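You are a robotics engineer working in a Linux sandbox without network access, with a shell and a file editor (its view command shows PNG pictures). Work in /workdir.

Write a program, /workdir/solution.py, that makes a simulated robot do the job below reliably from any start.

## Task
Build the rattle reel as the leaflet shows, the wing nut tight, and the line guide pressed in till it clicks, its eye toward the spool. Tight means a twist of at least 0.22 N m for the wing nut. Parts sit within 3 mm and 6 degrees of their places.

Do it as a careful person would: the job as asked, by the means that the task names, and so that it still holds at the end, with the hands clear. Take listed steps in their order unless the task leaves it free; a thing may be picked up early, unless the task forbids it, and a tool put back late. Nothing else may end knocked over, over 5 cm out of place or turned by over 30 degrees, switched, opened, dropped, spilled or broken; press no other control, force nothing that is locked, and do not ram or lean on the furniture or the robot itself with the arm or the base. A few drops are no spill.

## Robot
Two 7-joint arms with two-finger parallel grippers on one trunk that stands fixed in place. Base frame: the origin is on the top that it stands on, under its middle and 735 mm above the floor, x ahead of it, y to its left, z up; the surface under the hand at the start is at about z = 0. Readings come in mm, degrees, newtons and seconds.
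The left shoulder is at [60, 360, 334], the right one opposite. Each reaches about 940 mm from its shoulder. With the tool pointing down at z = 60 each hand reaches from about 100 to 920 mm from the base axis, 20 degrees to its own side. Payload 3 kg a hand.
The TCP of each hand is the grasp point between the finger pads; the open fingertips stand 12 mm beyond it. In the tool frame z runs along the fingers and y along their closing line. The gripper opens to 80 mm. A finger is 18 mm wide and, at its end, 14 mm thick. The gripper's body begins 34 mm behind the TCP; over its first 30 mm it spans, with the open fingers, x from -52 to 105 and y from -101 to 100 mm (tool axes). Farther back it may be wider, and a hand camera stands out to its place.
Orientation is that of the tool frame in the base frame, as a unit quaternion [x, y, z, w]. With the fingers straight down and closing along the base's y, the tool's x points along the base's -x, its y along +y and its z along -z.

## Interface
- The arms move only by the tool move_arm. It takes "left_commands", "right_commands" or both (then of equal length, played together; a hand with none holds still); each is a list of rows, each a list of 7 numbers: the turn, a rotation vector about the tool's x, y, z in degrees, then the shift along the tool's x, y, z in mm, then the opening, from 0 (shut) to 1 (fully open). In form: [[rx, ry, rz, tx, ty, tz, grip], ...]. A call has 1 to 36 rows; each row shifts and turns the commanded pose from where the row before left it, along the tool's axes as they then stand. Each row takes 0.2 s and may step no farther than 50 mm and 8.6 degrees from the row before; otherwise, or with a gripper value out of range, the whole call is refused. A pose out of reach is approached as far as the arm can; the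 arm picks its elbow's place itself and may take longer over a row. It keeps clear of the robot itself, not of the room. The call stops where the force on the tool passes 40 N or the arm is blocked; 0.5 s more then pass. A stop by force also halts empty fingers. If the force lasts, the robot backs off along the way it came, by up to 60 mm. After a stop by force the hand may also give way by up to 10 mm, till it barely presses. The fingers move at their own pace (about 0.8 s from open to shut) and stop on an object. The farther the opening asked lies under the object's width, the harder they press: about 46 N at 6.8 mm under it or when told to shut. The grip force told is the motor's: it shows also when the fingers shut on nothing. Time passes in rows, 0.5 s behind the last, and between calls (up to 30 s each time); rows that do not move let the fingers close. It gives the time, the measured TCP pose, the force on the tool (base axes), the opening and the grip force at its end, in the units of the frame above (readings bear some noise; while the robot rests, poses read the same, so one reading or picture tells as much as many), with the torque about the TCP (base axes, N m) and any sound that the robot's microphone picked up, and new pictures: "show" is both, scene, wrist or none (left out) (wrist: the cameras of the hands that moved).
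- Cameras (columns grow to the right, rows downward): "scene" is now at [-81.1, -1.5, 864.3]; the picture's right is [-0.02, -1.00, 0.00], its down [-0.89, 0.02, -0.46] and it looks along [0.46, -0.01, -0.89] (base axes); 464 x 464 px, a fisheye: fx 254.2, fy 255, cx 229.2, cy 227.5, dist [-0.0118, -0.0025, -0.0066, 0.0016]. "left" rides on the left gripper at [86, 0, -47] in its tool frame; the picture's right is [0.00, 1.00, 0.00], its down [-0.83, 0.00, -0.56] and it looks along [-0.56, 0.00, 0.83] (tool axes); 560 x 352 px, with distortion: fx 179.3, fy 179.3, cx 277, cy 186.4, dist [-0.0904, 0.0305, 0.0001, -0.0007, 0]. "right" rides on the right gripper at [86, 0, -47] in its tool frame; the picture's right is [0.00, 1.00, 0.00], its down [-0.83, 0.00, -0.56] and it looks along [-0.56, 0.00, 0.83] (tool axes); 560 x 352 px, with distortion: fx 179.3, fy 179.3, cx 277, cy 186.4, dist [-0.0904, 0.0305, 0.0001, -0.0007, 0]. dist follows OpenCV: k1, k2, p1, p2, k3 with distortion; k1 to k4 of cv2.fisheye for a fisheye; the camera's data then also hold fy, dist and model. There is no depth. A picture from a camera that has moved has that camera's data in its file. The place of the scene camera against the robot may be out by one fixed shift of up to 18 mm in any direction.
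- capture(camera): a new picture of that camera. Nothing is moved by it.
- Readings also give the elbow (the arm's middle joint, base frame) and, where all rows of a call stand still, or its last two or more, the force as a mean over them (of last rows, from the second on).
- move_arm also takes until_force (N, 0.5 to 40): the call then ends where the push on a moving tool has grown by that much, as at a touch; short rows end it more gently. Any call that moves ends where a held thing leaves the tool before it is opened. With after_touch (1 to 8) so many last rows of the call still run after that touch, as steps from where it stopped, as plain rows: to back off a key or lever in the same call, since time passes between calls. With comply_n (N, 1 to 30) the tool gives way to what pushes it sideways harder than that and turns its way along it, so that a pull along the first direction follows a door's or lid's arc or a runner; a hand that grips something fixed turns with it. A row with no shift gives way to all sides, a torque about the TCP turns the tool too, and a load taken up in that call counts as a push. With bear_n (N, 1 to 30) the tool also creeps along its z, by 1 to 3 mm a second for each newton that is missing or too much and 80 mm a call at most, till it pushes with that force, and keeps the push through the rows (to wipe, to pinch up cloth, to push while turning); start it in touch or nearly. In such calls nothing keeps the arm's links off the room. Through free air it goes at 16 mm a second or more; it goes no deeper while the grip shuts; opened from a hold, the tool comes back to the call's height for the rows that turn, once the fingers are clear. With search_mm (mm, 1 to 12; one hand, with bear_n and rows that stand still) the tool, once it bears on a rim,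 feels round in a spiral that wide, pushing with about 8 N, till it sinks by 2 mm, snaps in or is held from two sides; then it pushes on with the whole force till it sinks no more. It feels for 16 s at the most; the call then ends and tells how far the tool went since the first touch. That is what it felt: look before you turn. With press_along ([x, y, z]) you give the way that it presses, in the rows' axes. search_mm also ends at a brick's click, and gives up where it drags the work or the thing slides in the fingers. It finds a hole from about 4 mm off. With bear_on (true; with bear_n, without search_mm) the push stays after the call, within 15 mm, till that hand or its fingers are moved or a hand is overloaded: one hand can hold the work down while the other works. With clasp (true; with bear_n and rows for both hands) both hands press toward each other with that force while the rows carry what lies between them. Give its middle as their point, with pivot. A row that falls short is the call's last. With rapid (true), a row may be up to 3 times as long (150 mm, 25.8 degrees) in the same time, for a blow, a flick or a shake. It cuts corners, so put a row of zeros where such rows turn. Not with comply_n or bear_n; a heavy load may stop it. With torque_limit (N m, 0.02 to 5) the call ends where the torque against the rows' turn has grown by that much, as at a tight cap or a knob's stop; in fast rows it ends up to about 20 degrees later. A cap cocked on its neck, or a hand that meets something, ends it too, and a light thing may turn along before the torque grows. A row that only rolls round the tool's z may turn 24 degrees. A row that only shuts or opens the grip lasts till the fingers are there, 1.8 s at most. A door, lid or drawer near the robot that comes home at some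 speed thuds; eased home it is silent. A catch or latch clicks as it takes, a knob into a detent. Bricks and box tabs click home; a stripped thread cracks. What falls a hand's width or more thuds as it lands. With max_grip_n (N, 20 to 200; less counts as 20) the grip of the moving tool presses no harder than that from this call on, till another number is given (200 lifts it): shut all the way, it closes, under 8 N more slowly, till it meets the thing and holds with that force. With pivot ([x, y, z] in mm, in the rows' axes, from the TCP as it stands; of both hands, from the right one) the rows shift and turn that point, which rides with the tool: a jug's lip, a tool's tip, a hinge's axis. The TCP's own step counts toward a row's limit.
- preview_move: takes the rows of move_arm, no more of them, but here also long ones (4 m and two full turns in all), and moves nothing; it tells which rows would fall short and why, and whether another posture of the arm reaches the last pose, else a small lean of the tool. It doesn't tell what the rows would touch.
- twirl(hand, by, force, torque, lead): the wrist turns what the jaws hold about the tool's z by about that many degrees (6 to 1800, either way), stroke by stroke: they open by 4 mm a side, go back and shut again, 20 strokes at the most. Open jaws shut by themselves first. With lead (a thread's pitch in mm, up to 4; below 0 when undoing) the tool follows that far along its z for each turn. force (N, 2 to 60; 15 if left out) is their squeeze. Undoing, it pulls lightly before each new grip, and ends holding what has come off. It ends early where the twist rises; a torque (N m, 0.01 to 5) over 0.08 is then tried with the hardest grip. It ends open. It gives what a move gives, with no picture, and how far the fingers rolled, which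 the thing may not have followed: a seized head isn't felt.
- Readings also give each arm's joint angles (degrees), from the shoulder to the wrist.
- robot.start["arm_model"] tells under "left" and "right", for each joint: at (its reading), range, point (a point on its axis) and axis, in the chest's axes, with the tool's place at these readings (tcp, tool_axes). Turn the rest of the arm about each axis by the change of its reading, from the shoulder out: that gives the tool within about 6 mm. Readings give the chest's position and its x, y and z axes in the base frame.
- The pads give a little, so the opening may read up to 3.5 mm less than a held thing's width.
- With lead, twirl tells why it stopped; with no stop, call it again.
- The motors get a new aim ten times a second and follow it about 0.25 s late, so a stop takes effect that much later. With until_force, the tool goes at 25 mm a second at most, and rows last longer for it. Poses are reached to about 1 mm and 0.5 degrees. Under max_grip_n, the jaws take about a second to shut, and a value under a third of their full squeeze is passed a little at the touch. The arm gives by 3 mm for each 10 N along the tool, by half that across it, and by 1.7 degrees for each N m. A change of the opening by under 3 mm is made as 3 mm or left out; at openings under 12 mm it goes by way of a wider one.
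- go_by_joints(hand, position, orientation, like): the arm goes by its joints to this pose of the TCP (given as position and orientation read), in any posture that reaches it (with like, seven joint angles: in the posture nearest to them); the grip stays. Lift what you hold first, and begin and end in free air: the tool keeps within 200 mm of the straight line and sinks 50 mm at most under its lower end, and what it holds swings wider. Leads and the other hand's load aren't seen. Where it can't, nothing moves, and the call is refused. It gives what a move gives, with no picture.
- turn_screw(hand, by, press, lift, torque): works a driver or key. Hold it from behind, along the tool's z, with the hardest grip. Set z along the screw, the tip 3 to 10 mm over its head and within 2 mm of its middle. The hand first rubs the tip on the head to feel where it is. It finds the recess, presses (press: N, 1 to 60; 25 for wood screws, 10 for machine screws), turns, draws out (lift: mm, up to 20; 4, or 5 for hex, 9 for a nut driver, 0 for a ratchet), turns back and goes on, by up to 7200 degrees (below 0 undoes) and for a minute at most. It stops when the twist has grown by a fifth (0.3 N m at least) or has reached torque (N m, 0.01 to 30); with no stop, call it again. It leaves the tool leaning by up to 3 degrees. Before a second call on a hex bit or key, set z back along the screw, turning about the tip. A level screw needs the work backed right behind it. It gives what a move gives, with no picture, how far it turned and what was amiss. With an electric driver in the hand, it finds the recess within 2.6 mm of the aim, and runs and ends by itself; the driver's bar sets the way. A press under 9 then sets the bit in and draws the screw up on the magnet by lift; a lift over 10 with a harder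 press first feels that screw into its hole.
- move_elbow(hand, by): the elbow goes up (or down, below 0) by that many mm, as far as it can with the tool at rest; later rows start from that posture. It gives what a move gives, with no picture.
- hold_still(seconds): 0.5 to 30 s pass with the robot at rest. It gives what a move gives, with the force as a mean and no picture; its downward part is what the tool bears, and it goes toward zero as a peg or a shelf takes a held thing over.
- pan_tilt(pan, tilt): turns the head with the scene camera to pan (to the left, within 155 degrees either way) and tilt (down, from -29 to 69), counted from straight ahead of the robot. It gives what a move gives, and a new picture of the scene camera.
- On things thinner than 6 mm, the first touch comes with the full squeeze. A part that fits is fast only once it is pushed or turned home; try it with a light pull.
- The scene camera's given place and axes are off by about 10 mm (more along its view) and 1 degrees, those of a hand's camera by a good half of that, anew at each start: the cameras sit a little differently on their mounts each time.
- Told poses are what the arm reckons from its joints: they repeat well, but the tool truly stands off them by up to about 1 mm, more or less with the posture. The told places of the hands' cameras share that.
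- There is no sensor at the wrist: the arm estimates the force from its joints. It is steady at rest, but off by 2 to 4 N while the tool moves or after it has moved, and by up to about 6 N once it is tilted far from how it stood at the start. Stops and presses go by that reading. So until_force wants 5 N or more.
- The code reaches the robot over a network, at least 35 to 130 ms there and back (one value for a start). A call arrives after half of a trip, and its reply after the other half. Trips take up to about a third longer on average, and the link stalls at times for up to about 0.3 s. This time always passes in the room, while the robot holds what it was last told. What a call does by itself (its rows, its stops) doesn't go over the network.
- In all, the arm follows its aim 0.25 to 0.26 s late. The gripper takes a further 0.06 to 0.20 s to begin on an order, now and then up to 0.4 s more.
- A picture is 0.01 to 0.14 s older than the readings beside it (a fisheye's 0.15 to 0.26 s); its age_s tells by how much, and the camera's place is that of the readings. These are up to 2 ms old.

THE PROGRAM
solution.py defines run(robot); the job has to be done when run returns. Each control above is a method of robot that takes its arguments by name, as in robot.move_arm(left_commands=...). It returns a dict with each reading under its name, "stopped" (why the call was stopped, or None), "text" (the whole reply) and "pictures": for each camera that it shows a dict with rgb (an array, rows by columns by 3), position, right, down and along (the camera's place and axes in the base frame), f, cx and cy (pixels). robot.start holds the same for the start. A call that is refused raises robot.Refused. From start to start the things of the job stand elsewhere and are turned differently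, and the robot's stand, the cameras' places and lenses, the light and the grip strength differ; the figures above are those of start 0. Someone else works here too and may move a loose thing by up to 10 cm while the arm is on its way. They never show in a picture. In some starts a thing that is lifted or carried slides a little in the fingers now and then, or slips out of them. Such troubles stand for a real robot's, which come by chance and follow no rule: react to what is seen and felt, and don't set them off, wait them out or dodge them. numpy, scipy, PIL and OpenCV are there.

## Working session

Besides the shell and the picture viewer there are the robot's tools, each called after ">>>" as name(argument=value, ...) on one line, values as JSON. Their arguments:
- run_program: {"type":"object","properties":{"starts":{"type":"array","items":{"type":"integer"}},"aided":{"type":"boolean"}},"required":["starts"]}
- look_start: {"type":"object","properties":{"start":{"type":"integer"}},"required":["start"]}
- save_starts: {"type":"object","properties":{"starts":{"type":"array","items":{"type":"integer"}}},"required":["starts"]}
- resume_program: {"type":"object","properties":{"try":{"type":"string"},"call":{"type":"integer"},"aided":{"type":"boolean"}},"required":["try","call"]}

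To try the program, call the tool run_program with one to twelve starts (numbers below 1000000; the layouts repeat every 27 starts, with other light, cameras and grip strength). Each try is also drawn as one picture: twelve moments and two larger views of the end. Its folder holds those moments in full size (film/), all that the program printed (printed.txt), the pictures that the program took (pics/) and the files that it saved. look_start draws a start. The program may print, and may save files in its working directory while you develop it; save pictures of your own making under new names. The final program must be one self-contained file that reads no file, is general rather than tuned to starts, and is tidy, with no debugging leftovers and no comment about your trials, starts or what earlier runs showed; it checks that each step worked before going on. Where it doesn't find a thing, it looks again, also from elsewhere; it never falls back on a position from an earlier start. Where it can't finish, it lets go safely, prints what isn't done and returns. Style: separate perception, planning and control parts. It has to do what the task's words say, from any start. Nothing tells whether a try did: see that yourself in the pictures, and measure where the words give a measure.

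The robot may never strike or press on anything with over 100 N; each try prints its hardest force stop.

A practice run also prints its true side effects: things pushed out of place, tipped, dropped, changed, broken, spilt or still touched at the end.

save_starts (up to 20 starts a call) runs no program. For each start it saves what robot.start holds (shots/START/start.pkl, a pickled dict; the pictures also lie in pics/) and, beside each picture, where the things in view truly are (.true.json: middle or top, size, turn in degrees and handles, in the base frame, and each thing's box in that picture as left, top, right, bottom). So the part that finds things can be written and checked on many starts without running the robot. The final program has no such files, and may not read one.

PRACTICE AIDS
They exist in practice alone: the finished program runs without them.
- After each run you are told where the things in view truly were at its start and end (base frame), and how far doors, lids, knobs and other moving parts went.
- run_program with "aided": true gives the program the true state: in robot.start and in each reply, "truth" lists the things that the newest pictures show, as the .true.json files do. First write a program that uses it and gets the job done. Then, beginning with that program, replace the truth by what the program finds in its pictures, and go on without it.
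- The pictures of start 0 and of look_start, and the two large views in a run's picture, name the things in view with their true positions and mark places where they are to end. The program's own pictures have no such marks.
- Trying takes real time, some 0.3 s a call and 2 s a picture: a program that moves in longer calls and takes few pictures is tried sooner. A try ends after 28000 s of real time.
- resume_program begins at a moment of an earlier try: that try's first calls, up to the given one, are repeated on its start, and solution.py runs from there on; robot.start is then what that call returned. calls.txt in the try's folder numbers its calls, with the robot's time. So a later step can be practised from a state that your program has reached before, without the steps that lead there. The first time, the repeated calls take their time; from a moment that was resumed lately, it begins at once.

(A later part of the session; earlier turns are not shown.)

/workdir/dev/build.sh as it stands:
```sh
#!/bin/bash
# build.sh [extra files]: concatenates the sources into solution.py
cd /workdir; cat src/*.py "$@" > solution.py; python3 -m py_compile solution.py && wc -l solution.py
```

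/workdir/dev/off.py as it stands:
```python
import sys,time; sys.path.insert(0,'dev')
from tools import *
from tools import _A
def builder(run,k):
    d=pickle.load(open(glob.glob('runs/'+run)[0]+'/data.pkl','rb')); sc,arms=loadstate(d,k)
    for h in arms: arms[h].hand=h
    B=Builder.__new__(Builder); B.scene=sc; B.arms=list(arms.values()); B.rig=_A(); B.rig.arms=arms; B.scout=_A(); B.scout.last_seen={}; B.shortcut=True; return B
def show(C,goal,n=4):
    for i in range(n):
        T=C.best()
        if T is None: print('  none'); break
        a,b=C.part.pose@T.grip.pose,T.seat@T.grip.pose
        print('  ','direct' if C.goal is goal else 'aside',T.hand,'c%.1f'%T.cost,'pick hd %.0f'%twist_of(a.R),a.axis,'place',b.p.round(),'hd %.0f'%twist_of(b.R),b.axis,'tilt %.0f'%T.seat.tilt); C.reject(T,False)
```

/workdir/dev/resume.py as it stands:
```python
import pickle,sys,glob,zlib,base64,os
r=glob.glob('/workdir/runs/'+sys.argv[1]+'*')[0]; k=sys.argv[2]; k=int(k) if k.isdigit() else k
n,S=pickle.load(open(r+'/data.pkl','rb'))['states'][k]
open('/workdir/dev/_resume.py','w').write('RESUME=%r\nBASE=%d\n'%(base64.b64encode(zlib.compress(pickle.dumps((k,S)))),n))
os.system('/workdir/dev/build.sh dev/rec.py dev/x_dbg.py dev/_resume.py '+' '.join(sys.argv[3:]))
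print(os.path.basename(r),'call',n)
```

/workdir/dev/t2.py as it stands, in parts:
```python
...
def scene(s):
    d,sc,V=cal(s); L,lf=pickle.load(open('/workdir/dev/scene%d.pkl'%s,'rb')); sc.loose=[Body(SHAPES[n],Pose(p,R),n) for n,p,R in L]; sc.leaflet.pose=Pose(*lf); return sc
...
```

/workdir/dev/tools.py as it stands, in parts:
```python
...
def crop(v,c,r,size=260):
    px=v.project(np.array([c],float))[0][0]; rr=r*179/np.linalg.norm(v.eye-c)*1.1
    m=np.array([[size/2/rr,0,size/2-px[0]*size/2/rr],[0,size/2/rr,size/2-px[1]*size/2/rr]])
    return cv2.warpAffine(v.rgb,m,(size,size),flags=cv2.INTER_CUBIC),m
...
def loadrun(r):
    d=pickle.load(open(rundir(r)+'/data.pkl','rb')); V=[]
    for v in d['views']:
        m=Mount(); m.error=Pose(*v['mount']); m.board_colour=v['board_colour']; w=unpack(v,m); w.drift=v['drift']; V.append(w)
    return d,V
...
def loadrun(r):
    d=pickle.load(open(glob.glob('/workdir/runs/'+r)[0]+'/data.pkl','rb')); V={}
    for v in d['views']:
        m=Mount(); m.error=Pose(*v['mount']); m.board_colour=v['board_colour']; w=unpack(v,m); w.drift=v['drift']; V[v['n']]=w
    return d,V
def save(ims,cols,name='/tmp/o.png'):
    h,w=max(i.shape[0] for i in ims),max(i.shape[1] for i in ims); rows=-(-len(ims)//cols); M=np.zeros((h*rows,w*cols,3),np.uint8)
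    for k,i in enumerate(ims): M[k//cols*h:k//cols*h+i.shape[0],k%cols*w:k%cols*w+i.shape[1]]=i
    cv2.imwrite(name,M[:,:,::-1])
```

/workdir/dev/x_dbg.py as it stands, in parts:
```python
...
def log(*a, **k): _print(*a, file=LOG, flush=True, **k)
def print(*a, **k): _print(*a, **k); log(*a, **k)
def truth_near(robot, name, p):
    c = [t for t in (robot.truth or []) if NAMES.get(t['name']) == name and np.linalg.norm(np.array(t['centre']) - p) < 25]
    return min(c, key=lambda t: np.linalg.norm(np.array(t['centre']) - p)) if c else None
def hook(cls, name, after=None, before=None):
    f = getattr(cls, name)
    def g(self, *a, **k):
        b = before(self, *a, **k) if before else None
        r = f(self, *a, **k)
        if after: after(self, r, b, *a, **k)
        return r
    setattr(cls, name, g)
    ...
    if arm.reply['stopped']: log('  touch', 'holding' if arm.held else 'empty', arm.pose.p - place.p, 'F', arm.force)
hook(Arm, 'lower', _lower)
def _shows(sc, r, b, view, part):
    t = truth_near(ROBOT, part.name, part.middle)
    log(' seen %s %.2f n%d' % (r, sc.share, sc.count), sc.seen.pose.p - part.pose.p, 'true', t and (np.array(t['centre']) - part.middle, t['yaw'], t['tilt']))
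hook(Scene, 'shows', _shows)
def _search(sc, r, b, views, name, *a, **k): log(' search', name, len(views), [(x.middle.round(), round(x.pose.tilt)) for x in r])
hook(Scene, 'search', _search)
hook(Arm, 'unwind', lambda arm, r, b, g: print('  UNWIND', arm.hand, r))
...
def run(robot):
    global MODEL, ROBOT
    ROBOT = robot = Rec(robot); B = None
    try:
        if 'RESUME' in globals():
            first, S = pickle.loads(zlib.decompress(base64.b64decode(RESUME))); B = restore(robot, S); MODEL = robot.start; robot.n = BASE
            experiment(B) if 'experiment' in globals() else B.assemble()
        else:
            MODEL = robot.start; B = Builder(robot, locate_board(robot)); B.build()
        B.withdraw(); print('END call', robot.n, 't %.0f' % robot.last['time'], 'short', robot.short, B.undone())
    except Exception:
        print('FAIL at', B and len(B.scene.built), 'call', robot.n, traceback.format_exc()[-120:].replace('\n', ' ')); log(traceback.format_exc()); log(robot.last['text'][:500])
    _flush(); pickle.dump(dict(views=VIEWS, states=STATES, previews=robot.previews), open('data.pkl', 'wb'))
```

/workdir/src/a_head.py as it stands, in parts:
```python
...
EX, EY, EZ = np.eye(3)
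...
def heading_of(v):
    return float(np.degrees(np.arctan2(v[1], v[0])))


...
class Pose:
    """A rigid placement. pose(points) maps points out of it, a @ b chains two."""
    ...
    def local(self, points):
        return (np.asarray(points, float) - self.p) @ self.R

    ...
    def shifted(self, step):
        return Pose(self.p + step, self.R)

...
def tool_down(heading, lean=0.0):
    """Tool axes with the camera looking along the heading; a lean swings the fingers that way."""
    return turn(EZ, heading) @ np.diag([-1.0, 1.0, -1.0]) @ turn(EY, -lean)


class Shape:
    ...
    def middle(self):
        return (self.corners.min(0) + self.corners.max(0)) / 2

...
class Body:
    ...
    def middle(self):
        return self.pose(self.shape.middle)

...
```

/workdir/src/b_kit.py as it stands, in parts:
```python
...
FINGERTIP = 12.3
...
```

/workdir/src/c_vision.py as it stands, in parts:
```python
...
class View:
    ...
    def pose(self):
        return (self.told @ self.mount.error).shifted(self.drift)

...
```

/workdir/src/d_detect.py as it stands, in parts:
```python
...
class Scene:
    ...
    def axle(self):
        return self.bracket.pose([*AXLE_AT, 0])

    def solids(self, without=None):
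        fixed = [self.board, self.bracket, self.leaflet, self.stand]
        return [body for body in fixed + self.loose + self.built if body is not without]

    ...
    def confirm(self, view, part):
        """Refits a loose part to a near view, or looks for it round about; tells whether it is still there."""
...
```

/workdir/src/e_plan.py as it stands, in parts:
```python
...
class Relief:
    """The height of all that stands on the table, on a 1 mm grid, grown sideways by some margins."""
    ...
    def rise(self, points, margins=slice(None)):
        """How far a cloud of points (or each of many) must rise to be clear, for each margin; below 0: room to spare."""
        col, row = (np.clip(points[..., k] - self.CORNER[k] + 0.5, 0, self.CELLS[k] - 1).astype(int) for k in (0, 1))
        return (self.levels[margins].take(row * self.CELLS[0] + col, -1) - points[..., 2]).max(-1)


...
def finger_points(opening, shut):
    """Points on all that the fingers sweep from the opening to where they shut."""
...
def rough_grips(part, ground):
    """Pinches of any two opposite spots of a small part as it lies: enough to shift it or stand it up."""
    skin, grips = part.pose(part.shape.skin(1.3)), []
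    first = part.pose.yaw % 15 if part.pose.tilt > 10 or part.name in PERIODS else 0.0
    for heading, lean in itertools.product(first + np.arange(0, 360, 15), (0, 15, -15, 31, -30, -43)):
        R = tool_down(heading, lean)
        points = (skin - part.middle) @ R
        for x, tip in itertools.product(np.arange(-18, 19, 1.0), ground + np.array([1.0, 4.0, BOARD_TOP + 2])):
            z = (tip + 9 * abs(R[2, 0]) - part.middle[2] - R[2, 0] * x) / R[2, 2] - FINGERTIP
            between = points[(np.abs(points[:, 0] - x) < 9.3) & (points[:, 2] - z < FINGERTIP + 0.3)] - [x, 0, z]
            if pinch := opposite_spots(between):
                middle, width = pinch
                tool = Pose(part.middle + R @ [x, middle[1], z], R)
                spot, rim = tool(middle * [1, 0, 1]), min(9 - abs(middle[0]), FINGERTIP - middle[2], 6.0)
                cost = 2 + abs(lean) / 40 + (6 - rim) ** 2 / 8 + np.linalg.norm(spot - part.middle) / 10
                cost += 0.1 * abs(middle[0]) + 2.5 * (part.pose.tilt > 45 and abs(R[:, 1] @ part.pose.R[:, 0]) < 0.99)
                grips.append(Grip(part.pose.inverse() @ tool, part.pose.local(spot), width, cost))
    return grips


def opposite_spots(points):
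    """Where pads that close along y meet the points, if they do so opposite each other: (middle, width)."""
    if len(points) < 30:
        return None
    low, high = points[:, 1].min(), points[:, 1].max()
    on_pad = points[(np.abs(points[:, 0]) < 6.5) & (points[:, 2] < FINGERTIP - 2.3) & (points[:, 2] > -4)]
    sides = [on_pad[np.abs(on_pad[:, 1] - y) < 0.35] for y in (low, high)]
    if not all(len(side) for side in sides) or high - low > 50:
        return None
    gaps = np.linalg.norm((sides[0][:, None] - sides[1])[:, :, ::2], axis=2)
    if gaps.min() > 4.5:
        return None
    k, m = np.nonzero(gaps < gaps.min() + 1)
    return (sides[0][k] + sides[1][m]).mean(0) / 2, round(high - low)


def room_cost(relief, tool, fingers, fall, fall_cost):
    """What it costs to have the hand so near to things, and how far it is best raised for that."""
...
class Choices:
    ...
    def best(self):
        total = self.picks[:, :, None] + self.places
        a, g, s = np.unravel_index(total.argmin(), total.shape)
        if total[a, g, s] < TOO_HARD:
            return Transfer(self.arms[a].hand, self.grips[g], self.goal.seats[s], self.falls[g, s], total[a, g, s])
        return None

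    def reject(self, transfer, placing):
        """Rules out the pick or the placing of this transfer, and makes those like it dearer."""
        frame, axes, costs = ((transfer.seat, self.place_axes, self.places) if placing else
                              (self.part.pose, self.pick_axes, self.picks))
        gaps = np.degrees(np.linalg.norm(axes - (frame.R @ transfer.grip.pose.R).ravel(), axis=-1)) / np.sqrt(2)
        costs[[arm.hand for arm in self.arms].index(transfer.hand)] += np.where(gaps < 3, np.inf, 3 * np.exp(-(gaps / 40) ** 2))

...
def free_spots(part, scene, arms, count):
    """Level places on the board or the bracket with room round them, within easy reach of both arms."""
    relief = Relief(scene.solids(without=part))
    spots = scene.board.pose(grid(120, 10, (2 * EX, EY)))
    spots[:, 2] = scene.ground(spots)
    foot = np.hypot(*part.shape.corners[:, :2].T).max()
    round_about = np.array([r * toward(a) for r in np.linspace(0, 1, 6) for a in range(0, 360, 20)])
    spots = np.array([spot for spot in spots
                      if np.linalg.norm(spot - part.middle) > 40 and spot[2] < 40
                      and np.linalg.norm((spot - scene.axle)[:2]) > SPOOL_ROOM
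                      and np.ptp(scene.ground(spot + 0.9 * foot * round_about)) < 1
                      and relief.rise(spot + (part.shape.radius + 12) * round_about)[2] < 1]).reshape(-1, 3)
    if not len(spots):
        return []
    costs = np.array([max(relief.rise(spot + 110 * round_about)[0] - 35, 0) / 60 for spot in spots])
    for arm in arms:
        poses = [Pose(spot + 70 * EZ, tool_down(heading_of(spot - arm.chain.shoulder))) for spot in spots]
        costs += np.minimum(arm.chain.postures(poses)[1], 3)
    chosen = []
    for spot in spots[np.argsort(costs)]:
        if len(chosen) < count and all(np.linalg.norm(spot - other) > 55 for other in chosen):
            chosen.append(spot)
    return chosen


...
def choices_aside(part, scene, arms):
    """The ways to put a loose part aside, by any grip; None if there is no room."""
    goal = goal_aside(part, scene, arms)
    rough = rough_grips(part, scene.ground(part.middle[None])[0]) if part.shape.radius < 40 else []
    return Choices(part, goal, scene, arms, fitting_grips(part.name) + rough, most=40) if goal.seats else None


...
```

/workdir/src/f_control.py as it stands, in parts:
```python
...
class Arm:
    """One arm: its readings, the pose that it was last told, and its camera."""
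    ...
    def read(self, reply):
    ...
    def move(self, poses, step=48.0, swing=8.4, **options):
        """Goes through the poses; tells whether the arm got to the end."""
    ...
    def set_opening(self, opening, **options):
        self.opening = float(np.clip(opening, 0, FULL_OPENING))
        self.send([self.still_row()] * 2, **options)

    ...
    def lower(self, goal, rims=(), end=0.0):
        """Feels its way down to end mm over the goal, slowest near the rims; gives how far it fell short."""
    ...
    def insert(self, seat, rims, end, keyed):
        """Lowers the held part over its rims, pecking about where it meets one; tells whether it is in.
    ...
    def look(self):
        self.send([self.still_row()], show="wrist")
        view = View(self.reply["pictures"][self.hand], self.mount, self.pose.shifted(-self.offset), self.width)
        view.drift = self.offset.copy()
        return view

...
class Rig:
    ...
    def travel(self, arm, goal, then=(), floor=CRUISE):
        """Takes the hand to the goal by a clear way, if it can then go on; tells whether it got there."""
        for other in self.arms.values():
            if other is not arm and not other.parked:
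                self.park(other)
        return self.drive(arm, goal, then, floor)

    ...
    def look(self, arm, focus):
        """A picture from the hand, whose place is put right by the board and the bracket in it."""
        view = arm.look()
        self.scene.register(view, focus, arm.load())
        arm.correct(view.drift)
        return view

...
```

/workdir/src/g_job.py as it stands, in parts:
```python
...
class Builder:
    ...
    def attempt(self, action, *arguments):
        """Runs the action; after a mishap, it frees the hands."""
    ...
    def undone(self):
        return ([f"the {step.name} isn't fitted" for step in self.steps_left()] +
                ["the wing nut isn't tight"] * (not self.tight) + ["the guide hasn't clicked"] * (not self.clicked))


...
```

View /tmp/o.png

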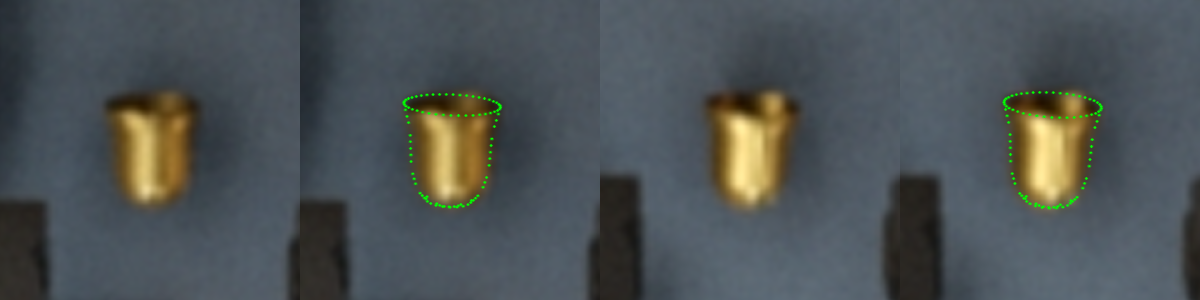

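```bash
cd /workdir; cat > dev/x_e.py <<'E'
_so = Arm.set_opening
def _set(arm, o, **k):
    if o == 0: arm.look()
    _so(arm, o, **k)
    if o == 0:
        arm.look(); print('closed', arm.robot.n, arm.width, arm.pose.p, arm.force, [(t['centre'], t['tilt']) for t in arm.robot.truth if t['name'] == 'reel bell'])
Arm.set_opening = _set
def experiment(B):
    for i in range(3):
        part = [p for p in B.scene.loose if p.name == 'bell' and p.pose.tilt > 45]
        if not part:
            if i: break
        B.attempt(B.move_away, part[0])
E
python3 dev/resume.py 031_start2 c110 dev/x_e.py
```

```text
Traceback (most recent call last):
  File "/workdir/dev/resume.py", line 3, in <module>
    n,S=pickle.load(open(r+'/data.pkl','rb'))['states'][k]
        ~~~~~~~~~~~~~~~~~~~~~~~~~~~~~~~~~~~~~~~~~~~~~~~^^^
KeyError: 'c110'
```

>>> resume_program(try="031_start2", call=110, aided=true)

```text
start 2: the program ran to its end; ended at 192 s after 0 calls; force stops 0; side effects: none; picture: runs/032_start2/film.png
truly, at the start (base frame, mm): spool spacer middle [180.0, -211.0, 18.0], turned 25.0 degrees; spool bushing middle [377.0, -111.0, 47.0], turned -45.0 degrees; red spool half middle [98.0, -134.0, 34.0], turned -145.0 degrees; cream spool half middle [181.0, 23.0, 24.0], turned -179.0 degrees; reel bell middle [447.0, -351.0, 21.0], turned -158.0 degrees; reel bell middle [278.0, -351.0, 7.0], turned -29.0 degrees; reel bell middle [487.0, -441.0, 9.0], turned -96.0 degrees; spool rung middle [451.0, -249.0, 42.0], turned -45.0 degrees; spool rung middle [487.0, -284.0, 42.0], turned -45.0 degrees; spool rung middle [522.0, -320.0, 42.0], turned -45.0 degrees; spool rung middle [490.0, -210.0, 42.0], turned -45.0 degrees; spool rung middle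 [525.0, -245.0, 42.0], turned -45.0 degrees; spool rung middle [561.0, -281.0, 42.0], turned -45.0 degrees; drag washer middle [419.0, -153.0, 22.0], turned -45.0 degrees; wing nut middle [598.0, -257.0, 22.0], turned -41.0 degrees; line guide middle [430.0, -411.0, 49.0], turned -45.0 degrees
truly, at the end (base frame, mm): spool bushing middle [303.0, -215.0, 78.0], turned -60.0 degrees; red spool half middle [98.0, -134.0, 34.0], turned -145.0 degrees; cream spool half middle [181.0, 23.0, 24.0], turned -179.0 degrees; reel bell middle [247.0, -39.0, 21.0], turned -127.0 degrees; reel bell middle [262.0, 1.0, 19.0], turned 16.0 degrees; spool rung middle [451.0, -249.0, 42.0], turned -45.0 degrees; spool rung middle [487.0, -284.0, 42.0], turned -45.0 degrees; spool rung middle [522.0, -320.0, 42.0], turned -45.0 degrees; spool rung middle [490.0, -210.0, 42.0], turned -45.0 degrees; spool rung middle [525.0, -245.0, 42.0], turned -45.0 degrees; spool rung middle [561.0, -281.0, 42.0], turned -45.0 degrees; drag washer middle [419.0, -153.0, 22.0], turned -45.0 degrees; wing nut middle [598.0, -257.0, 22.0], turned -41.0 degrees; reel bracket middle [288.0, -199.0, 70.0], turned -45.0 degrees; reel parts board middle [320.0, -168.0, 18.0], turned -45.0 degrees; reel leaflet middle [530.0, 1.0, 133.0], turned -47.0 degrees
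FAIL at None call 0 e_board     picture = robot.start["pictures"]["scene"]               ~~~~~~~~~~~~~~~~~~~~~~~^^^^^^^^^ KeyError: 'scene'
```

```bash
cd /workdir; sed -i "s#r=glob.glob('/workdir/runs/'+sys.argv\[1\]+'\*')\[0\]#r=sorted(glob.glob('/workdir/runs/'+sys.argv[1]+'*'))[0]#" dev/resume.py; python3 dev/resume.py 031_start2 c110 dev/x_e.py
```

```text
2292 solution.py
031_start2 call 110
```

>>> resume_program(try="031_start2", call=110, aided=true)

```text
start 2: the program ran to its end; ended at 212 s after 13 calls; force stops 0; side effects: none; picture: runs/033_start2/film.png
truly, at the start (base frame, mm): spool spacer middle [180.0, -211.0, 18.0], turned 25.0 degrees; spool bushing middle [377.0, -111.0, 47.0], turned -45.0 degrees; red spool half middle [98.0, -134.0, 34.0], turned -145.0 degrees; cream spool half middle [181.0, 23.0, 24.0], turned -179.0 degrees; reel bell middle [447.0, -351.0, 21.0], turned -158.0 degrees; reel bell middle [278.0, -351.0, 7.0], turned -29.0 degrees; reel bell middle [487.0, -441.0, 9.0], turned -96.0 degrees; spool rung middle [451.0, -249.0, 42.0], turned -45.0 degrees; spool rung middle [487.0, -284.0, 42.0], turned -45.0 degrees; spool rung middle [522.0, -320.0, 42.0], turned -45.0 degrees; spool rung middle [490.0, -210.0, 42.0], turned -45.0 degrees; spool rung middle [525.0, -245.0, 42.0], turned -45.0 degrees; spool rung middle [561.0, -281.0, 42.0], turned -45.0 degrees; drag washer middle [419.0, -153.0, 22.0], turned -45.0 degrees; wing nut middle [598.0, -257.0, 22.0], turned -41.0 degrees; line guide middle [430.0, -411.0, 49.0], turned -45.0 degrees
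truly, at the end (base frame, mm): red spool half middle [98.0, -134.0, 34.0], turned -145.0 degrees; cream spool half middle [181.0, 23.0, 24.0], turned -179.0 degrees; reel bell middle [247.0, -39.0, 21.0], turned -127.0 degrees; reel bell middle [267.0, 63.0, 19.0], turned 41.0 degrees
closed 119 0.0 [263.6  -7.3  28. ] [0.1 0.1 0.1] [([247.0, -39.0, 21.0], 0), ([267.0, 63.0, 19.0], 97)]
Trying again: the fingers missed the bell.
END call 123 t 212 short 0 ["the red half isn't fitted", "the bell isn't fitted", "the rung isn't fitted", "the cream half isn't fitted", "the washer isn't fitted", "the wing nut isn't fitted", "the guide isn't fitted", "the wing nut isn't tight", "the guide hasn't clicked"]
```

```bash
cd /workdir; cat > dev/t.py <<'E'
from off import *
d,V=loadrun('033_start2')
print(list(V))
B=builder('031_start2','c110')
part=[p for p in B.scene.loose if p.name=='bell' and p.pose.tilt>45][0]
ims=[crop(V[n],part.middle,40,400)[0] for n in V]
save(ims,3)
E
python3 -c "import sys;sys.path.insert(0,'dev');exec(open('dev/t.py').read())"; cat runs/033_start2/log.txt | cut -c1-200
```

```text
[114, 117, 119]
2 move_away bell call 110 t 192 short 0
closed 119 0.0 [263.6  -7.3  28. ] [0.1 0.1 0.1] [([247.0, -39.0, 21.0], 0), ([267.0, 63.0, 19.0], 97)]
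Trying again: the fingers missed the bell.
END call 123 t 212 short 0 ["the red half isn't fitted", "the bell isn't fitted", "the rung isn't fitted", "the cream half isn't fitted", "the washer isn't fitted", "the wing nut isn't fitted", "the g
```

View /tmp/o.png

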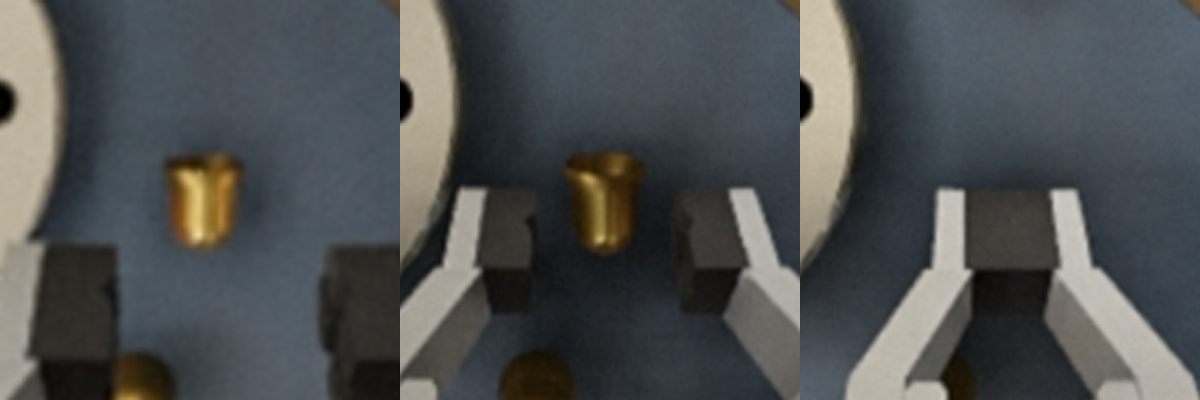

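```bash
cd /workdir; cat > dev/x_e.py <<'E'
def experiment(B):
    arm = B.rig.arms['left']; spot = np.array([360., -290, 12])
    arm.opening = 20
    for L in (0, 15, 30, 45, -15, -30, -45):
        R = tool_down(-60, L); c = 12.3 * np.cos(np.radians(L)) + 9 * abs(np.sin(np.radians(L)))
        goal = Pose(spot + c * EZ, R)
        if not B.rig.travel(arm, goal.shifted(50 * EZ), [goal]): print('no', L); continue
        arm.move([goal.shifted(6 * EZ)], step=8.)
        arm.move([goal.shifted(-8 * EZ)], step=0.7, until_force=5)
        print('lean', L, 'dz %.2f' % (arm.pose.p[2] - goal.p[2]), arm.force); arm.rise(40, 10.)
    # pinch the top of the bushing / axle at several depths
    top = np.array([*B.scene.axle[:2], 128.0])
    arm.opening = 24
    R = tool_down(-45, 0)
    B.rig.travel(arm, Pose(top + 40 * EZ, R)); B.rig.look(arm, top)
    for z in (13, 12, 11, 10, 9, 8, 6, 2):
        arm.move([Pose(top + z * EZ, R)], step=6.); arm.set_opening(0); print('top at tool z %.1f w %.2f' % (arm.pose.p[2] - 128, arm.width), arm.force); arm.set_opening(24)
    for x in (11, 10, 9, 8, 7, 5, -7, -9, -11):
        arm.move([Pose(top + 2 * EZ - x * R[:, 0], R)], step=6.); arm.set_opening(0); print('axis at tool x %.1f w %.2f' % (arm.pose.local(top)[0], arm.width), arm.force); arm.set_opening(24)
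    arm.rise(60, 20.)
E
python3 dev/resume.py 031_start2 c110 dev/x_e.py
```

```text
2299 solution.py
031_start2 call 110
```

>>> resume_program(try="031_start2", call=110)

```text
start 2: the program ran to its end; ended at 285 s after 80 calls; force stops 4, the hardest at 46 N; side effects: none; picture: runs/034_start2/film.png
truly, at the start (base frame, mm): spool spacer middle [180.0, -211.0, 18.0], turned 25.0 degrees; spool bushing middle [377.0, -111.0, 47.0], turned -45.0 degrees; red spool half middle [98.0, -134.0, 34.0], turned -145.0 degrees; cream spool half middle [181.0, 23.0, 24.0], turned -179.0 degrees; reel bell middle [447.0, -351.0, 21.0], turned -158.0 degrees; reel bell middle [278.0, -351.0, 7.0], turned -29.0 degrees; reel bell middle [487.0, -441.0, 9.0], turned -96.0 degrees; spool rung middle [451.0, -249.0, 42.0], turned -45.0 degrees; spool rung middle [487.0, -284.0, 42.0], turned -45.0 degrees; spool rung middle [522.0, -320.0, 42.0], turned -45.0 degrees; spool rung middle [490.0, -210.0, 42.0], turned -45.0 degrees; spool rung middle [525.0, -245.0, 42.0], turned -45.0 degrees; spool rung middle [561.0, -281.0, 42.0], turned -45.0 degrees; drag washer middle [419.0, -153.0, 22.0], turned -45.0 degrees; wing nut middle [598.0, -257.0, 22.0], turned -41.0 degrees; line guide middle [430.0, -411.0, 49.0], turned -45.0 degrees
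truly, at the end (base frame, mm): spool spacer middle [305.0, -216.0, 37.0], turned 5.0 degrees; spool bushing middle [305.0, -216.0, 78.0], turned -43.0 degrees; red spool half middle [99.0, -134.0, 34.0], turned -145.0 degrees; cream spool half middle [181.0, 22.0, 24.0], turned -179.0 degrees; reel bell middle [248.0, -40.0, 21.0], turned -127.0 degrees; reel bell middle [263.0, 1.0, 19.0], turned 16.0 degrees; spool rung middle [451.0, -249.0, 42.0], turned -45.0 degrees; spool rung middle [490.0, -210.0, 42.0], turned -45.0 degrees; spool rung middle [526.0, -246.0, 42.0], turned -45.0 degrees; spool rung middle [561.0, -281.0, 42.0], turned -45.0 degrees; drag washer middle [420.0, -154.0, 22.0], turned -45.0 degrees; wing nut middle [598.0, -257.0, 22.0], turned -41.0 degrees; reel leaflet middle [530.0, 1.0, 133.0], turned -47.0 degrees
  STOP 113 [ 358.4 -289.8   71.9] stopped in row 4 (left hand): the force on the tool passed its limit at 46 N (the readings
lean 0 dz 48.51 [ 1.9 -0.3 -0.5]
  STOP 117 [ 360.  -290.5   93.3] stopped in row 5 (left hand): the force on the tool passed its limit at 40 N (the readings
no 15
lean 30 dz 22.26 [ 1.  -0.9 -0.9]
  STOP 124 [ 359.6 -289.9   81.8] stopped in row 8 (left hand): the force on the tool passed its limit at 40 N (the readings
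no 45
lean -15 dz -0.10 [0.  0.3 0.8]
no -30
no -45
top at tool z 13.7 w 0.00 [-1.1  0.6  0.3]
top at tool z 11.9 w 0.00 [-1.3  0.3 -0.1]
top at tool z 11.8 w 0.00 [-0.7  0.3  2.4]
top at tool z 9.7 w 6.50 [ 0.5 -0.4  0.3]
top at tool z 9.7 w 6.50 [0.8 0.  0.2]
top at tool z 8.0 w 6.50 [ 0.8  0.9 -0.2]
top at tool z 5.9 w 6.80 [ 1.9  0.8 -1. ]
top at tool z 1.7 w 7.00 [ 1.8  0.1 -1.1]
axis at tool x 11.1 w 6.00 [ 0.5 -0.1 -1.3]
axis at tool x 10.2 w 6.80 [ 1.5  0.3 -1.6]
axis at tool x 9.2 w 7.00 [ 0.6  0.6 -1.9]
axis at tool x 7.9 w 7.00 [ 0.  -0.5 -2. ]
axis at tool x 6.9 w 7.00 [ 1.4 -0.1 -1.4]
axis at tool x 5.3 w 7.00 [ 1.2 -0.1 -1.6]
axis at tool x -7.1 w 7.00 [ 1.7 -0.5 -0.6]
axis at tool x -9.3 w 6.50 [ 2.6 -0.7 -0.6]
axis at tool x -11.0 w 0.00 [1.2 0.3 0.6]
END call 190 t 285 short 4 ["the red half isn't fitted", "the bell isn't fitted", "the rung isn't fitted", "the cream half isn't fitted", "the washer isn't fitted", "the wing nut isn't fitted", "the guide isn't fitted", "the wing nut isn't tight", "the guide hasn't clicked"]
```

```bash
cd /workdir; cat > dev/x_e.py <<'E'
def experiment(B):
    arm = B.rig.arms['left']; sc = B.scene
    part = [p for p in sc.loose if p.name == 'bell' and p.pose.tilt > 45][0]
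    for L, zs, xs in ((43, 8, 5.5), (43, 5, 5.5), (43, 1, 4.5), (31, 9, 5.5), (31, 6, 5.5), (31, 1, 3), (15, 8, 0), (43, 10, 5.5), (31, 12, 5.5)):
        def grasp():
            R = tool_down(heading_of(-part.pose.axis), L); spot = part.pose([0, 0, zs])
            back = np.sign(-R[2, 0]) or 1
            z = 12.3 - (spot[2] - 13 - (9 - xs) * abs(R[2, 0])) / -R[2, 2]
            return Pose(spot - R @ [back * xs, 0, z], R), z
        arm.opening = 30
        pick, z = grasp()
        c = room_cost(Relief(sc.solids(part)), pick, finger_points(30, 14), 1.0, 0)[0]
        if not np.isfinite(c) or not B.rig.travel(arm, pick.shifted((82 - pick.p[2]) * EZ), [pick]): print('no', L, zs, c); continue
        if not sc.confirm(B.rig.look(arm, part.middle), part): print('lost'); break
        pick, z = grasp()
        arm.move([pick.shifted(18 * EZ)]); short = arm.lower(pick); arm.set_opening(0); w = arm.width
        arm.rise(15); arm.look(); t = truth_near(ROBOT, 'bell', part.middle + 15 * EZ)
        print(L, zs, 'z %.1f short %.1f w %.1f %.1f' % (z, short, w, arm.width), t and (np.array(t['centre']) - part.middle, t['tilt']))
        arm.lower(pick); arm.set_opening(30); arm.rise(40, 10.)
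E
python3 dev/resume.py 031_start2 c110 dev/x_e.py
```

```text
2298 solution.py
031_start2 call 110
```

>>> resume_program(try="031_start2", call=110, aided=true)

```text
start 2: the program ran to its end; ended at 219 s after 14 calls; force stops 0; side effects: none; picture: runs/035_start2/film.png
truly, at the start (base frame, mm): spool spacer middle [180.0, -211.0, 18.0], turned 25.0 degrees; spool bushing middle [377.0, -111.0, 47.0], turned -45.0 degrees; red spool half middle [98.0, -134.0, 34.0], turned -145.0 degrees; cream spool half middle [181.0, 23.0, 24.0], turned -179.0 degrees; reel bell middle [447.0, -351.0, 21.0], turned -158.0 degrees; reel bell middle [278.0, -351.0, 7.0], turned -29.0 degrees; reel bell middle [487.0, -441.0, 9.0], turned -96.0 degrees; spool rung middle [451.0, -249.0, 42.0], turned -45.0 degrees; spool rung middle [487.0, -284.0, 42.0], turned -45.0 degrees; spool rung middle [522.0, -320.0, 42.0], turned -45.0 degrees; spool rung middle [490.0, -210.0, 42.0], turned -45.0 degrees; spool rung middle [525.0, -245.0, 42.0], turned -45.0 degrees; spool rung middle [561.0, -281.0, 42.0], turned -45.0 degrees; drag washer middle [419.0, -153.0, 22.0], turned -45.0 degrees; wing nut middle [598.0, -257.0, 22.0], turned -41.0 degrees; line guide middle [430.0, -411.0, 49.0], turned -45.0 degrees
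truly, at the end (base frame, mm): red spool half middle [98.0, -134.0, 34.0], turned -145.0 degrees; cream spool half middle [181.0, 23.0, 24.0], turned -179.0 degrees; reel bell middle [247.0, -39.0, 21.0], turned -127.0 degrees; reel bell middle [262.0, 1.0, 19.0], turned 11.0 degrees
no 43 8 inf
no 43 5 inf
no 43 1 inf
no 31 9 inf
no 31 6 inf
no 31 1 inf
15 8 z 8.1 short 0.7 w 14.6 14.6 (array([-0.9,  0.1, 13.6]), 98)
no 43 10 inf
no 31 12 inf
END call 124 t 219 short 0 ["the red half isn't fitted", "the bell isn't fitted", "the rung isn't fitted", "the cream half isn't fitted", "the washer isn't fitted", "the wing nut isn't fitted", "the guide isn't fitted", "the wing nut isn't tight", "the guide hasn't clicked"]
```

```bash
cd /workdir; sed -i 's/R = tool_down(heading_of(-part.pose.axis), L)/R = tool_down(heading_of(part.pose.axis), -L)/' dev/x_e.py; python3 dev/resume.py 031_start2 c110 dev/x_e.py
```

```text
2298 solution.py
031_start2 call 110
```

>>> resume_program(try="031_start2", call=110, aided=true)

```text
start 2: the program ran to its end; ended at 261 s after 57 calls; force stops 0; side effects: none; picture: runs/036_start2/film.png
truly, at the start (base frame, mm): spool spacer middle [180.0, -211.0, 18.0], turned 25.0 degrees; spool bushing middle [377.0, -111.0, 47.0], turned -45.0 degrees; red spool half middle [98.0, -134.0, 34.0], turned -145.0 degrees; cream spool half middle [181.0, 23.0, 24.0], turned -179.0 degrees; reel bell middle [447.0, -351.0, 21.0], turned -158.0 degrees; reel bell middle [278.0, -351.0, 7.0], turned -29.0 degrees; reel bell middle [487.0, -441.0, 9.0], turned -96.0 degrees; spool rung middle [451.0, -249.0, 42.0], turned -45.0 degrees; spool rung middle [487.0, -284.0, 42.0], turned -45.0 degrees; spool rung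 middle [522.0, -320.0, 42.0], turned -45.0 degrees; spool rung middle [490.0, -210.0, 42.0], turned -45.0 degrees; spool rung middle [525.0, -245.0, 42.0], turned -45.0 degrees; spool rung middle [561.0, -281.0, 42.0], turned -45.0 degrees; drag washer middle [419.0, -153.0, 22.0], turned -45.0 degrees; wing nut middle [598.0, -257.0, 22.0], turned -41.0 degrees; line guide middle [430.0, -411.0, 49.0], turned -45.0 degrees
truly, at the end (base frame, mm): red spool half middle [98.0, -134.0, 34.0], turned -145.0 degrees; cream spool half middle [180.0, 23.0, 24.0], turned -179.0 degrees; reel bell middle [247.0, -39.0, 21.0], turned -127.0 degrees; reel bell middle [260.0, 1.0, 19.0], turned 21.0 degrees; reel leaflet middle [530.0, 1.0, 133.0], turned -47.0 degrees
43 8 z 6.8 short 0.6 w 14.6 14.6 (array([-0.8, -0.1, 14.7]), 97)
43 5 z 6.3 short -0.3 w 14.8 14.8 (array([-0.9, -0.3, 14.7]), 97)
43 1 z 6.6 short 0.2 w 14.8 14.8 (array([-1.5, -0.7, 13.7]), 98)
no 31 9 inf
no 31 6 inf
no 31 1 inf
15 8 z 8.1 short -0.2 w 14.3 14.3 (array([-0.7, -0.8, 14.7]), 98)
43 10 z 7.1 short 0.3 w 14.6 14.3 (array([-0.1, -0.7, 13.7]), 97)
no 31 12 inf
END call 167 t 261 short 0 ["the red half isn't fitted", "the bell isn't fitted", "the rung isn't fitted", "the cream half isn't fitted", "the washer isn't fitted", "the wing nut isn't fitted", "the guide isn't fitted", "the wing nut isn't tight", "the guide hasn't clicked"]
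```

```bash
cd /workdir; python3 - <<'E'
p='src/e_plan.py'; s=open(p).read()
s=s.replace("(points[:, 2] - z < FINGERTIP + 0.3)] - [x, 0, z]","(points[:, 2] - z < FINGERTIP)] - [x, 0, z]")
s=s.replace("""                spot, rim = tool(middle * [1, 0, 1]), min(9 - abs(middle[0]), FINGERTIP - middle[2], 6.0)
                cost = 2 + abs(lean) / 40 + (6 - rim) ** 2 / 8 + np.linalg.norm(spot - part.middle) / 10
                cost += 0.1 * abs(middle[0]) + 2.5 * (part.pose.tilt > 45 and abs(R[:, 1] @ part.pose.R[:, 0]) < 0.99)
""","""                spot, rim = tool(middle * [1, 0, 1]), min(9 - abs(middle[0]), FINGERTIP - middle[2], 6.0)
                cost = 1.5 + abs(lean) / 40 + (6 - rim) ** 2 / 12 + 2.5 * np.tanh(np.linalg.norm(spot - part.middle) / 6)
                cost += 2.5 * (part.pose.tilt > 45 and abs(R[:, 1] @ part.pose.R[:, 0]) < 0.99)
""")
s=s.replace("(points[:, 2] < FINGERTIP - 2.3) & (points[:, 2] > -4)]","(points[:, 2] < FINGERTIP - 4.6) & (points[:, 2] > -4)]")
s=s.replace("np.abs(on_pad[:, 1] - y) < 0.35]","np.abs(on_pad[:, 1] - y) < 0.7]")
s=s.replace("""    for arm in arms:
        poses = [Pose(spot + 70 * EZ""","""    for other in scene.loose:
        costs += 0.5 * (other is not part) * (np.linalg.norm(spots - other.middle, axis=1) < 55 + other.shape.radius)
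    for arm in arms:
        poses = [Pose(spot + 70 * EZ""")
open(p,'w').write(s)
p='dev/x_dbg.py'; s=open(p).read()
s=s.replace("def print(*a, **k): _print(*a, **k); log(*a, **k)","SAID = Counter()\ndef print(*a, **k):\n    SAID[str(a)] += 1; log(*a, **k)\n    if SAID[str(a)] < 3: _print(*a, **k)")
s=s.replace("'short', robot.short, B.undone())","'short', robot.short, len(B.undone()))")
s=s.replace("hook(Arm, 'lower', _lower)","hook(Arm, 'lower', _lower)\n_so = Arm.set_opening\ndef _set(arm, o, **k):\n    _so(arm, o, **k)\n    if o == 0: arm.closed = arm.width\nArm.set_opening = _set\nhook(Arm, 'take', lambda arm, r, b, part, grip: r or log('  missed', arm.hand, getattr(arm, 'closed', None), grip.width, grip.pose.local(grip.pinch), grip.pinch, arm.pose.axis))")
open(p,'w').write(s)
E
cat > dev/t.py <<'E'
from off import *
for run,k,name in (('031_start2','c80','bell'),('031_start2','c110','bell'),('031_start7',2,'bell'),('031_start8',2,'wing nut'),('031_start23',2,'wing nut')):
    B=builder(run,k)
    part=[p for p in B.scene.loose if p.name==name and p.pose.tilt>15][0]
    t=time.time(); C=choices_aside(part,B.scene,B.arms); print(run,part.middle,part.pose.axis,'%.1fs'%(time.time()-t))
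    for i in range(4):
        T=C.best()
        if not T: break
        g=T.grip; tool=part.pose@g.pose
        print('  ',T.hand,'c %.1f gc %.1f'%(T.cost,g.cost),'pinch',g.pinch,'in tool',g.pose.local(g.pinch),'w',g.width,'tool axis',tool.axis,'>',(T.seat@g.pose).axis,'tilt',round(T.seat.tilt),'fall',round(T.fall,1),T.seat.p.round()); C.reject(T,False)
E
python3 -c "import sys;sys.path.insert(0,'dev');exec(open('dev/t.py').read())"
```

```text
031_start2 [ 279.11 -350.92    8.4 ] [-0.7  -0.7  -0.11] 4.1s
   left c 9.1 gc 2.4 pinch [0.   0.17 9.6 ] in tool [ 4.05 -0.    5.89] w 14 tool axis [-0.18 -0.18 -0.97] > [ 0.13 -0.23 -0.96] tilt 96 fall 0.7 [295. -40.  21.]
   left c 10.1 gc 2.4 pinch [0.   0.17 9.6 ] in tool [-4.05 -0.    5.89] w 14 tool axis [-0.18 -0.18 -0.97] > [-0.26  0.   -0.96] tilt 96 fall 0.7 [307. -47.  21.]
   right c 12.1 gc 3.5 pinch [-0.    0.32 10.8 ] in tool [-5.08 -0.    5.92] w 14 tool axis [-0.35 -0.35 -0.87] > [-0.44 -0.25 -0.86] tilt 96 fall 0.7 [306. -43.  21.]
   left c 15.6 gc 6.3 pinch [-0.58 -0.   11.9 ] in tool [5.93 0.   5.83] w 14 tool axis [-0.22 -0.13 -0.97] > [ 0.07 -0.26 -0.96] tilt 96 fall 0.7 [295. -40.  21.]
031_start2 [262.87   1.18  19.35] [-0.03 -0.99 -0.11] 5.7s
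   right c 5.6 gc 3.2 pinch [-0.    2.21 10.8 ] in tool [-4.2   0.    7.24] w 14 tool axis [ 0.01  0.26 -0.97] > [ 0.82  0.   -0.57] tilt 26 fall 0.0 [366. -61.  16.]
   left c 6.8 gc 5.0 pinch [-0.    2.21 12.  ] in tool [-6.37 -0.    7.68] w 14 tool axis [ 0.02  0.68 -0.73] > [-0.46 -0.   -0.89] tilt 26 fall 0.0 [282. -68.  16.]
   left c 7.5 gc 3.2 pinch [-0.    2.21 10.8 ] in tool [-4.2   0.    7.24] w 14 tool axis [ 0.01  0.26 -0.97] > [ 0.82  0.   -0.57] tilt 26 fall 0.0 [366. -61.  16.]
   left c 9.5 gc 1.9 pinch [-0.  -0.   9.6] in tool [ 3.06 -0.    6.06] w 14 tool axis [ 0.  0. -1.] > [-0.   -0.01 -1.  ] tilt 96 fall 0.0 [ 410. -329.   21.]
031_start7 [ 343.87 -446.45    7.63] [ 0.99 -0.11 -0.12] 5.8s
   right c 7.1 gc 3.0 pinch [-0.    1.12 10.8 ] in tool [-2.03  0.    7.51] w 14 tool axis [-0.26  0.03 -0.97] > [-0.83  0.   -0.56] tilt 26 fall 2.6 [247. -75.  16.]
   right c 8.7 gc 4.5 pinch [-0.    2.78  0.5 ] in tool [-3.42 -0.    7.06] w 17 tool axis [-0.5   0.06 -0.87] > [-0.65  0.   -0.76] tilt 26 fall 21.3 [247. -75.  16.]
   right c 12.2 gc 1.9 pinch [-0.   0.   9.6] in tool [ 3.06 -0.    5.78] w 14 tool axis [-0. -0. -1.] > [ 0.   -0.01 -1.  ] tilt 97 fall 0.2 [300. -84.  21.]
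   right c 12.8 gc 5.8 pinch [ 0.62 -0.62  8.65] in tool [-5.77 -0.    7.23] w 19 tool axis [ 0.06  0.5  -0.87] > [ 0.43 -0.25 -0.87] tilt 97 fall 0.2 [304. -68.  21.]
031_start8 [ 215.17 -300.87    8.23] [-0.71 -0.45 -0.55] 2.3s
   left c 11.9 gc 3.2 pinch [ 0.02  0.89 12.01] in tool [-4.42 -0.    6.83] w 41 tool axis [-0.42 -0.26 -0.87] > [-0.44 -0.25 -0.87] tilt 123 fall 0.9 [293. -57.  25.]
   left c 17.2 gc 5.6 pinch [ 0.22  0.63 13.14] in tool [3.76 0.   7.29] w 40 tool axis [-0.25 -0.08 -0.97] > [ 0.06 -0.25 -0.97] tilt 123 fall 0.9 [210. -68.  25.]
031_start23 [ 575.03 -328.33   12.34] [ 0.16 -0.33  0.93] 3.2s
   right c 4.3 gc 2.8 pinch [0.26 0.12 8.69] in tool [ 4.89 -0.    5.91] w 18 tool axis [-0.16  0.21 -0.97] > [ 0.1   0.08 -0.99] tilt 0 fall 1.1 [292. -55.  12.]
   right c 4.4 gc 2.8 pinch [0.26 0.12 8.69] in tool [-4.89  0.    5.91] w 18 tool axis [-0.16  0.21 -0.97] > [-0.1  -0.08 -0.99] tilt 0 fall 1.1 [292. -55.  12.]
   right c 7.0 gc 3.7 pinch [2.45 0.64 9.66] in tool [0.42 0.   7.61] w 18 tool axis [-0.42  0.54 -0.73] > [ 0.16 -0.35 -0.92] tilt 0 fall 1.2 [292. -55.  12.]
   right c 7.4 gc 4.0 pinch [14.24  0.   14.4 ] in tool [-3.24 -0.    2.34] w 4 tool axis [-0.  0. -1.] > [ 0.02 -0.37 -0.93] tilt 0 fall 0.0 [292. -55.  12.]
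```

```bash
cd /workdir; python3 - <<'E'
p='src/e_plan.py'; s=open(p).read()
a=s.index("    low, high = points[:, 1].min(), points[:, 1].max()"); b=s.index("    gaps = np.linalg.norm((sides[0][:, None]")
s=s[:a]+'''    inset = np.min([9 - np.abs(points[:, 0]), FINGERTIP - points[:, 2], points[:, 2] + 6.5], 0)
    sides = []
    for out in (-points[:, 1], points[:, 1]):
        crest, near_edge = (out[inset > margin].max(initial=-np.inf) for margin in (3.0, 1.2))
        if near_edge > crest + 0.08 or out.max() > min(crest + 1.1, out.min() + 54):
            return None
        sides.append(points[(inset > 3.0) & (out > crest - 0.08)])
'''+s[b:]
s=s.replace("return (sides[0][k] + sides[1][m]).mean(0) / 2, round(high - low)","return (sides[0][k] + sides[1][m]).mean(0) / 2, round(np.ptp(points[:, 1]))")
s=s.replace('''"""Where pads that close along y meet the points, if they do so opposite each other: (middle, width)."""''','''"""Where pads that close along y meet the points, if opposite each other and well inside their edges: (middle, width)."""''')
s=s.replace("""spot, rim = tool(middle * [1, 0, 1]), min(9 - abs(middle[0]), FINGERTIP - middle[2], 6.0)
                cost = 1.5 + abs(lean) / 40 + (6 - rim) ** 2 / 12 +""","""spot, inset = tool(middle * [1, 0, 1]), min(10 - abs(middle[0]), FINGERTIP - middle[2], 6.0)
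                cost = 1.5 + abs(lean) / 40 + (6 - inset) ** 2 / 3 +""")
open(p,'w').write(s)
E
python3 -c "import sys;sys.path.insert(0,'dev');exec(open('dev/t.py').read())"
```

```text
031_start2 [ 279.11 -350.92    8.4 ] [-0.7  -0.7  -0.11] 3.3s
   left c 9.4 gc 2.7 pinch [ 0.   0.  10.8] in tool [4.   0.   6.22] w 14 tool axis [-0.18 -0.18 -0.97] > [ 0.13 -0.23 -0.96] tilt 96 fall 0.7 [295. -40.  21.]
   left c 10.5 gc 2.7 pinch [ 0.   0.  10.8] in tool [-4.   -0.    6.22] w 14 tool axis [-0.18 -0.18 -0.97] > [-0.26  0.   -0.96] tilt 96 fall 0.7 [307. -47.  21.]
   right c 12.2 gc 3.5 pinch [-0.   0.  11.4] in tool [-4.78 -0.    6.54] w 14 tool axis [-0.35 -0.35 -0.87] > [-0.44 -0.25 -0.86] tilt 96 fall 0.7 [306. -43.  21.]
031_start2 [262.87   1.18  19.35] [-0.03 -0.99 -0.11] 4.8s
   right c 8.0 gc 5.5 pinch [-0.  -0.  11.4] in tool [-2.28  0.    9.07] w 14 tool axis [ 0.01  0.26 -0.97] > [ 0.82  0.   -0.57] tilt 26 fall 0.9 [366. -61.  16.]
   left c 8.2 gc 6.4 pinch [-0.  0. 12.] in tool [-3.69  0.    9.08] w 14 tool axis [ 0.02  0.68 -0.73] > [-0.46 -0.   -0.89] tilt 26 fall 0.0 [282. -68.  16.]
   left c 9.8 gc 2.1 pinch [-0.  -0.  10.2] in tool [ 3.46 -0.    6.12] w 14 tool axis [ 0.  0. -1.] > [-0.   -0.01 -1.  ] tilt 96 fall 0.0 [ 410. -329.   21.]
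   left c 9.9 gc 5.5 pinch [-0.  -0.  11.4] in tool [-2.28  0.    9.07] w 14 tool axis [ 0.01  0.26 -0.97] > [ 0.82  0.   -0.57] tilt 26 fall 0.9 [366. -61.  16.]
031_start7 [ 343.87 -446.45    7.63] [ 0.99 -0.11 -0.12] 3.7s
   right c 9.2 gc 4.5 pinch [0.  0.  0.4] in tool [-4.42  0.    6.18] w 17 tool axis [-0.5   0.06 -0.87] > [-0.65  0.   -0.76] tilt 26 fall 24.0 [247. -75.  16.]
   right c 9.5 gc 4.9 pinch [-0.  -0.  10.2] in tool [-3.47  0.    8.97] w 14 tool axis [-0.26  0.03 -0.97] > [ 0.83 -0.   -0.56] tilt 26 fall 1.4 [381. -76.  16.]
   right c 12.7 gc 2.1 pinch [-0.   0.  10.2] in tool [ 3.46 -0.    5.85] w 14 tool axis [-0. -0. -1.] > [ 0.   -0.01 -1.  ] tilt 97 fall 0.2 [300. -84.  21.]
   right c 13.8 gc 5.5 pinch [ 2.17 -0.28  8.65] in tool [-3.87  0.    7.1 ] w 21 tool axis [-0.15 -0.21 -0.97] > [-0.13 -0.23 -0.96] tilt 97 fall 0.2 [291. -75.  21.]
031_start8 [ 215.17 -300.87    8.23] [-0.71 -0.45 -0.55] 1.8s
   left c 12.6 gc 4.6 pinch [ 0.01  1.9  14.1 ] in tool [-5.57  0.    6.5 ] w 41 tool axis [-0.42 -0.26 -0.87] > [-0.44 -0.25 -0.87] tilt 123 fall 0.9 [293. -57.  25.]
031_start23 [ 575.03 -328.33   12.34] [ 0.16 -0.33  0.93] 2.3s
   right c 5.1 gc 4.0 pinch [15.78  0.   15.71] in tool [-1.33 -0.    4.68] w 4 tool axis [-0.  0. -1.] > [ 0.02 -0.37 -0.93] tilt 0 fall 0.0 [292. -55.  12.]
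   right c 5.2 gc 4.4 pinch [16.17 -0.   15.6 ] in tool [ 1.33 -0.    4.33] w 4 tool axis [-0.1   0.24 -0.97] > [ 0.04  0.11 -0.99] tilt 0 fall 0.0 [292. -55.  12.]
   right c 7.6 gc 4.7 pinch [12.46 -0.   16.54] in tool [ 1.25 -0.    5.75] w 4 tool axis [-0.2   0.48 -0.86] > [-0.07  0.15 -0.99] tilt 0 fall 0.0 [292. -55.  12.]
   right c 7.6 gc 5.0 pinch [11.26  0.   16.44] in tool [-1.21 -0.    5.95] w 4 tool axis [-0.26  0.63 -0.73] > [-0.02 -0.37 -0.93] tilt 0 fall 0.0 [292. -55.  12.]
```

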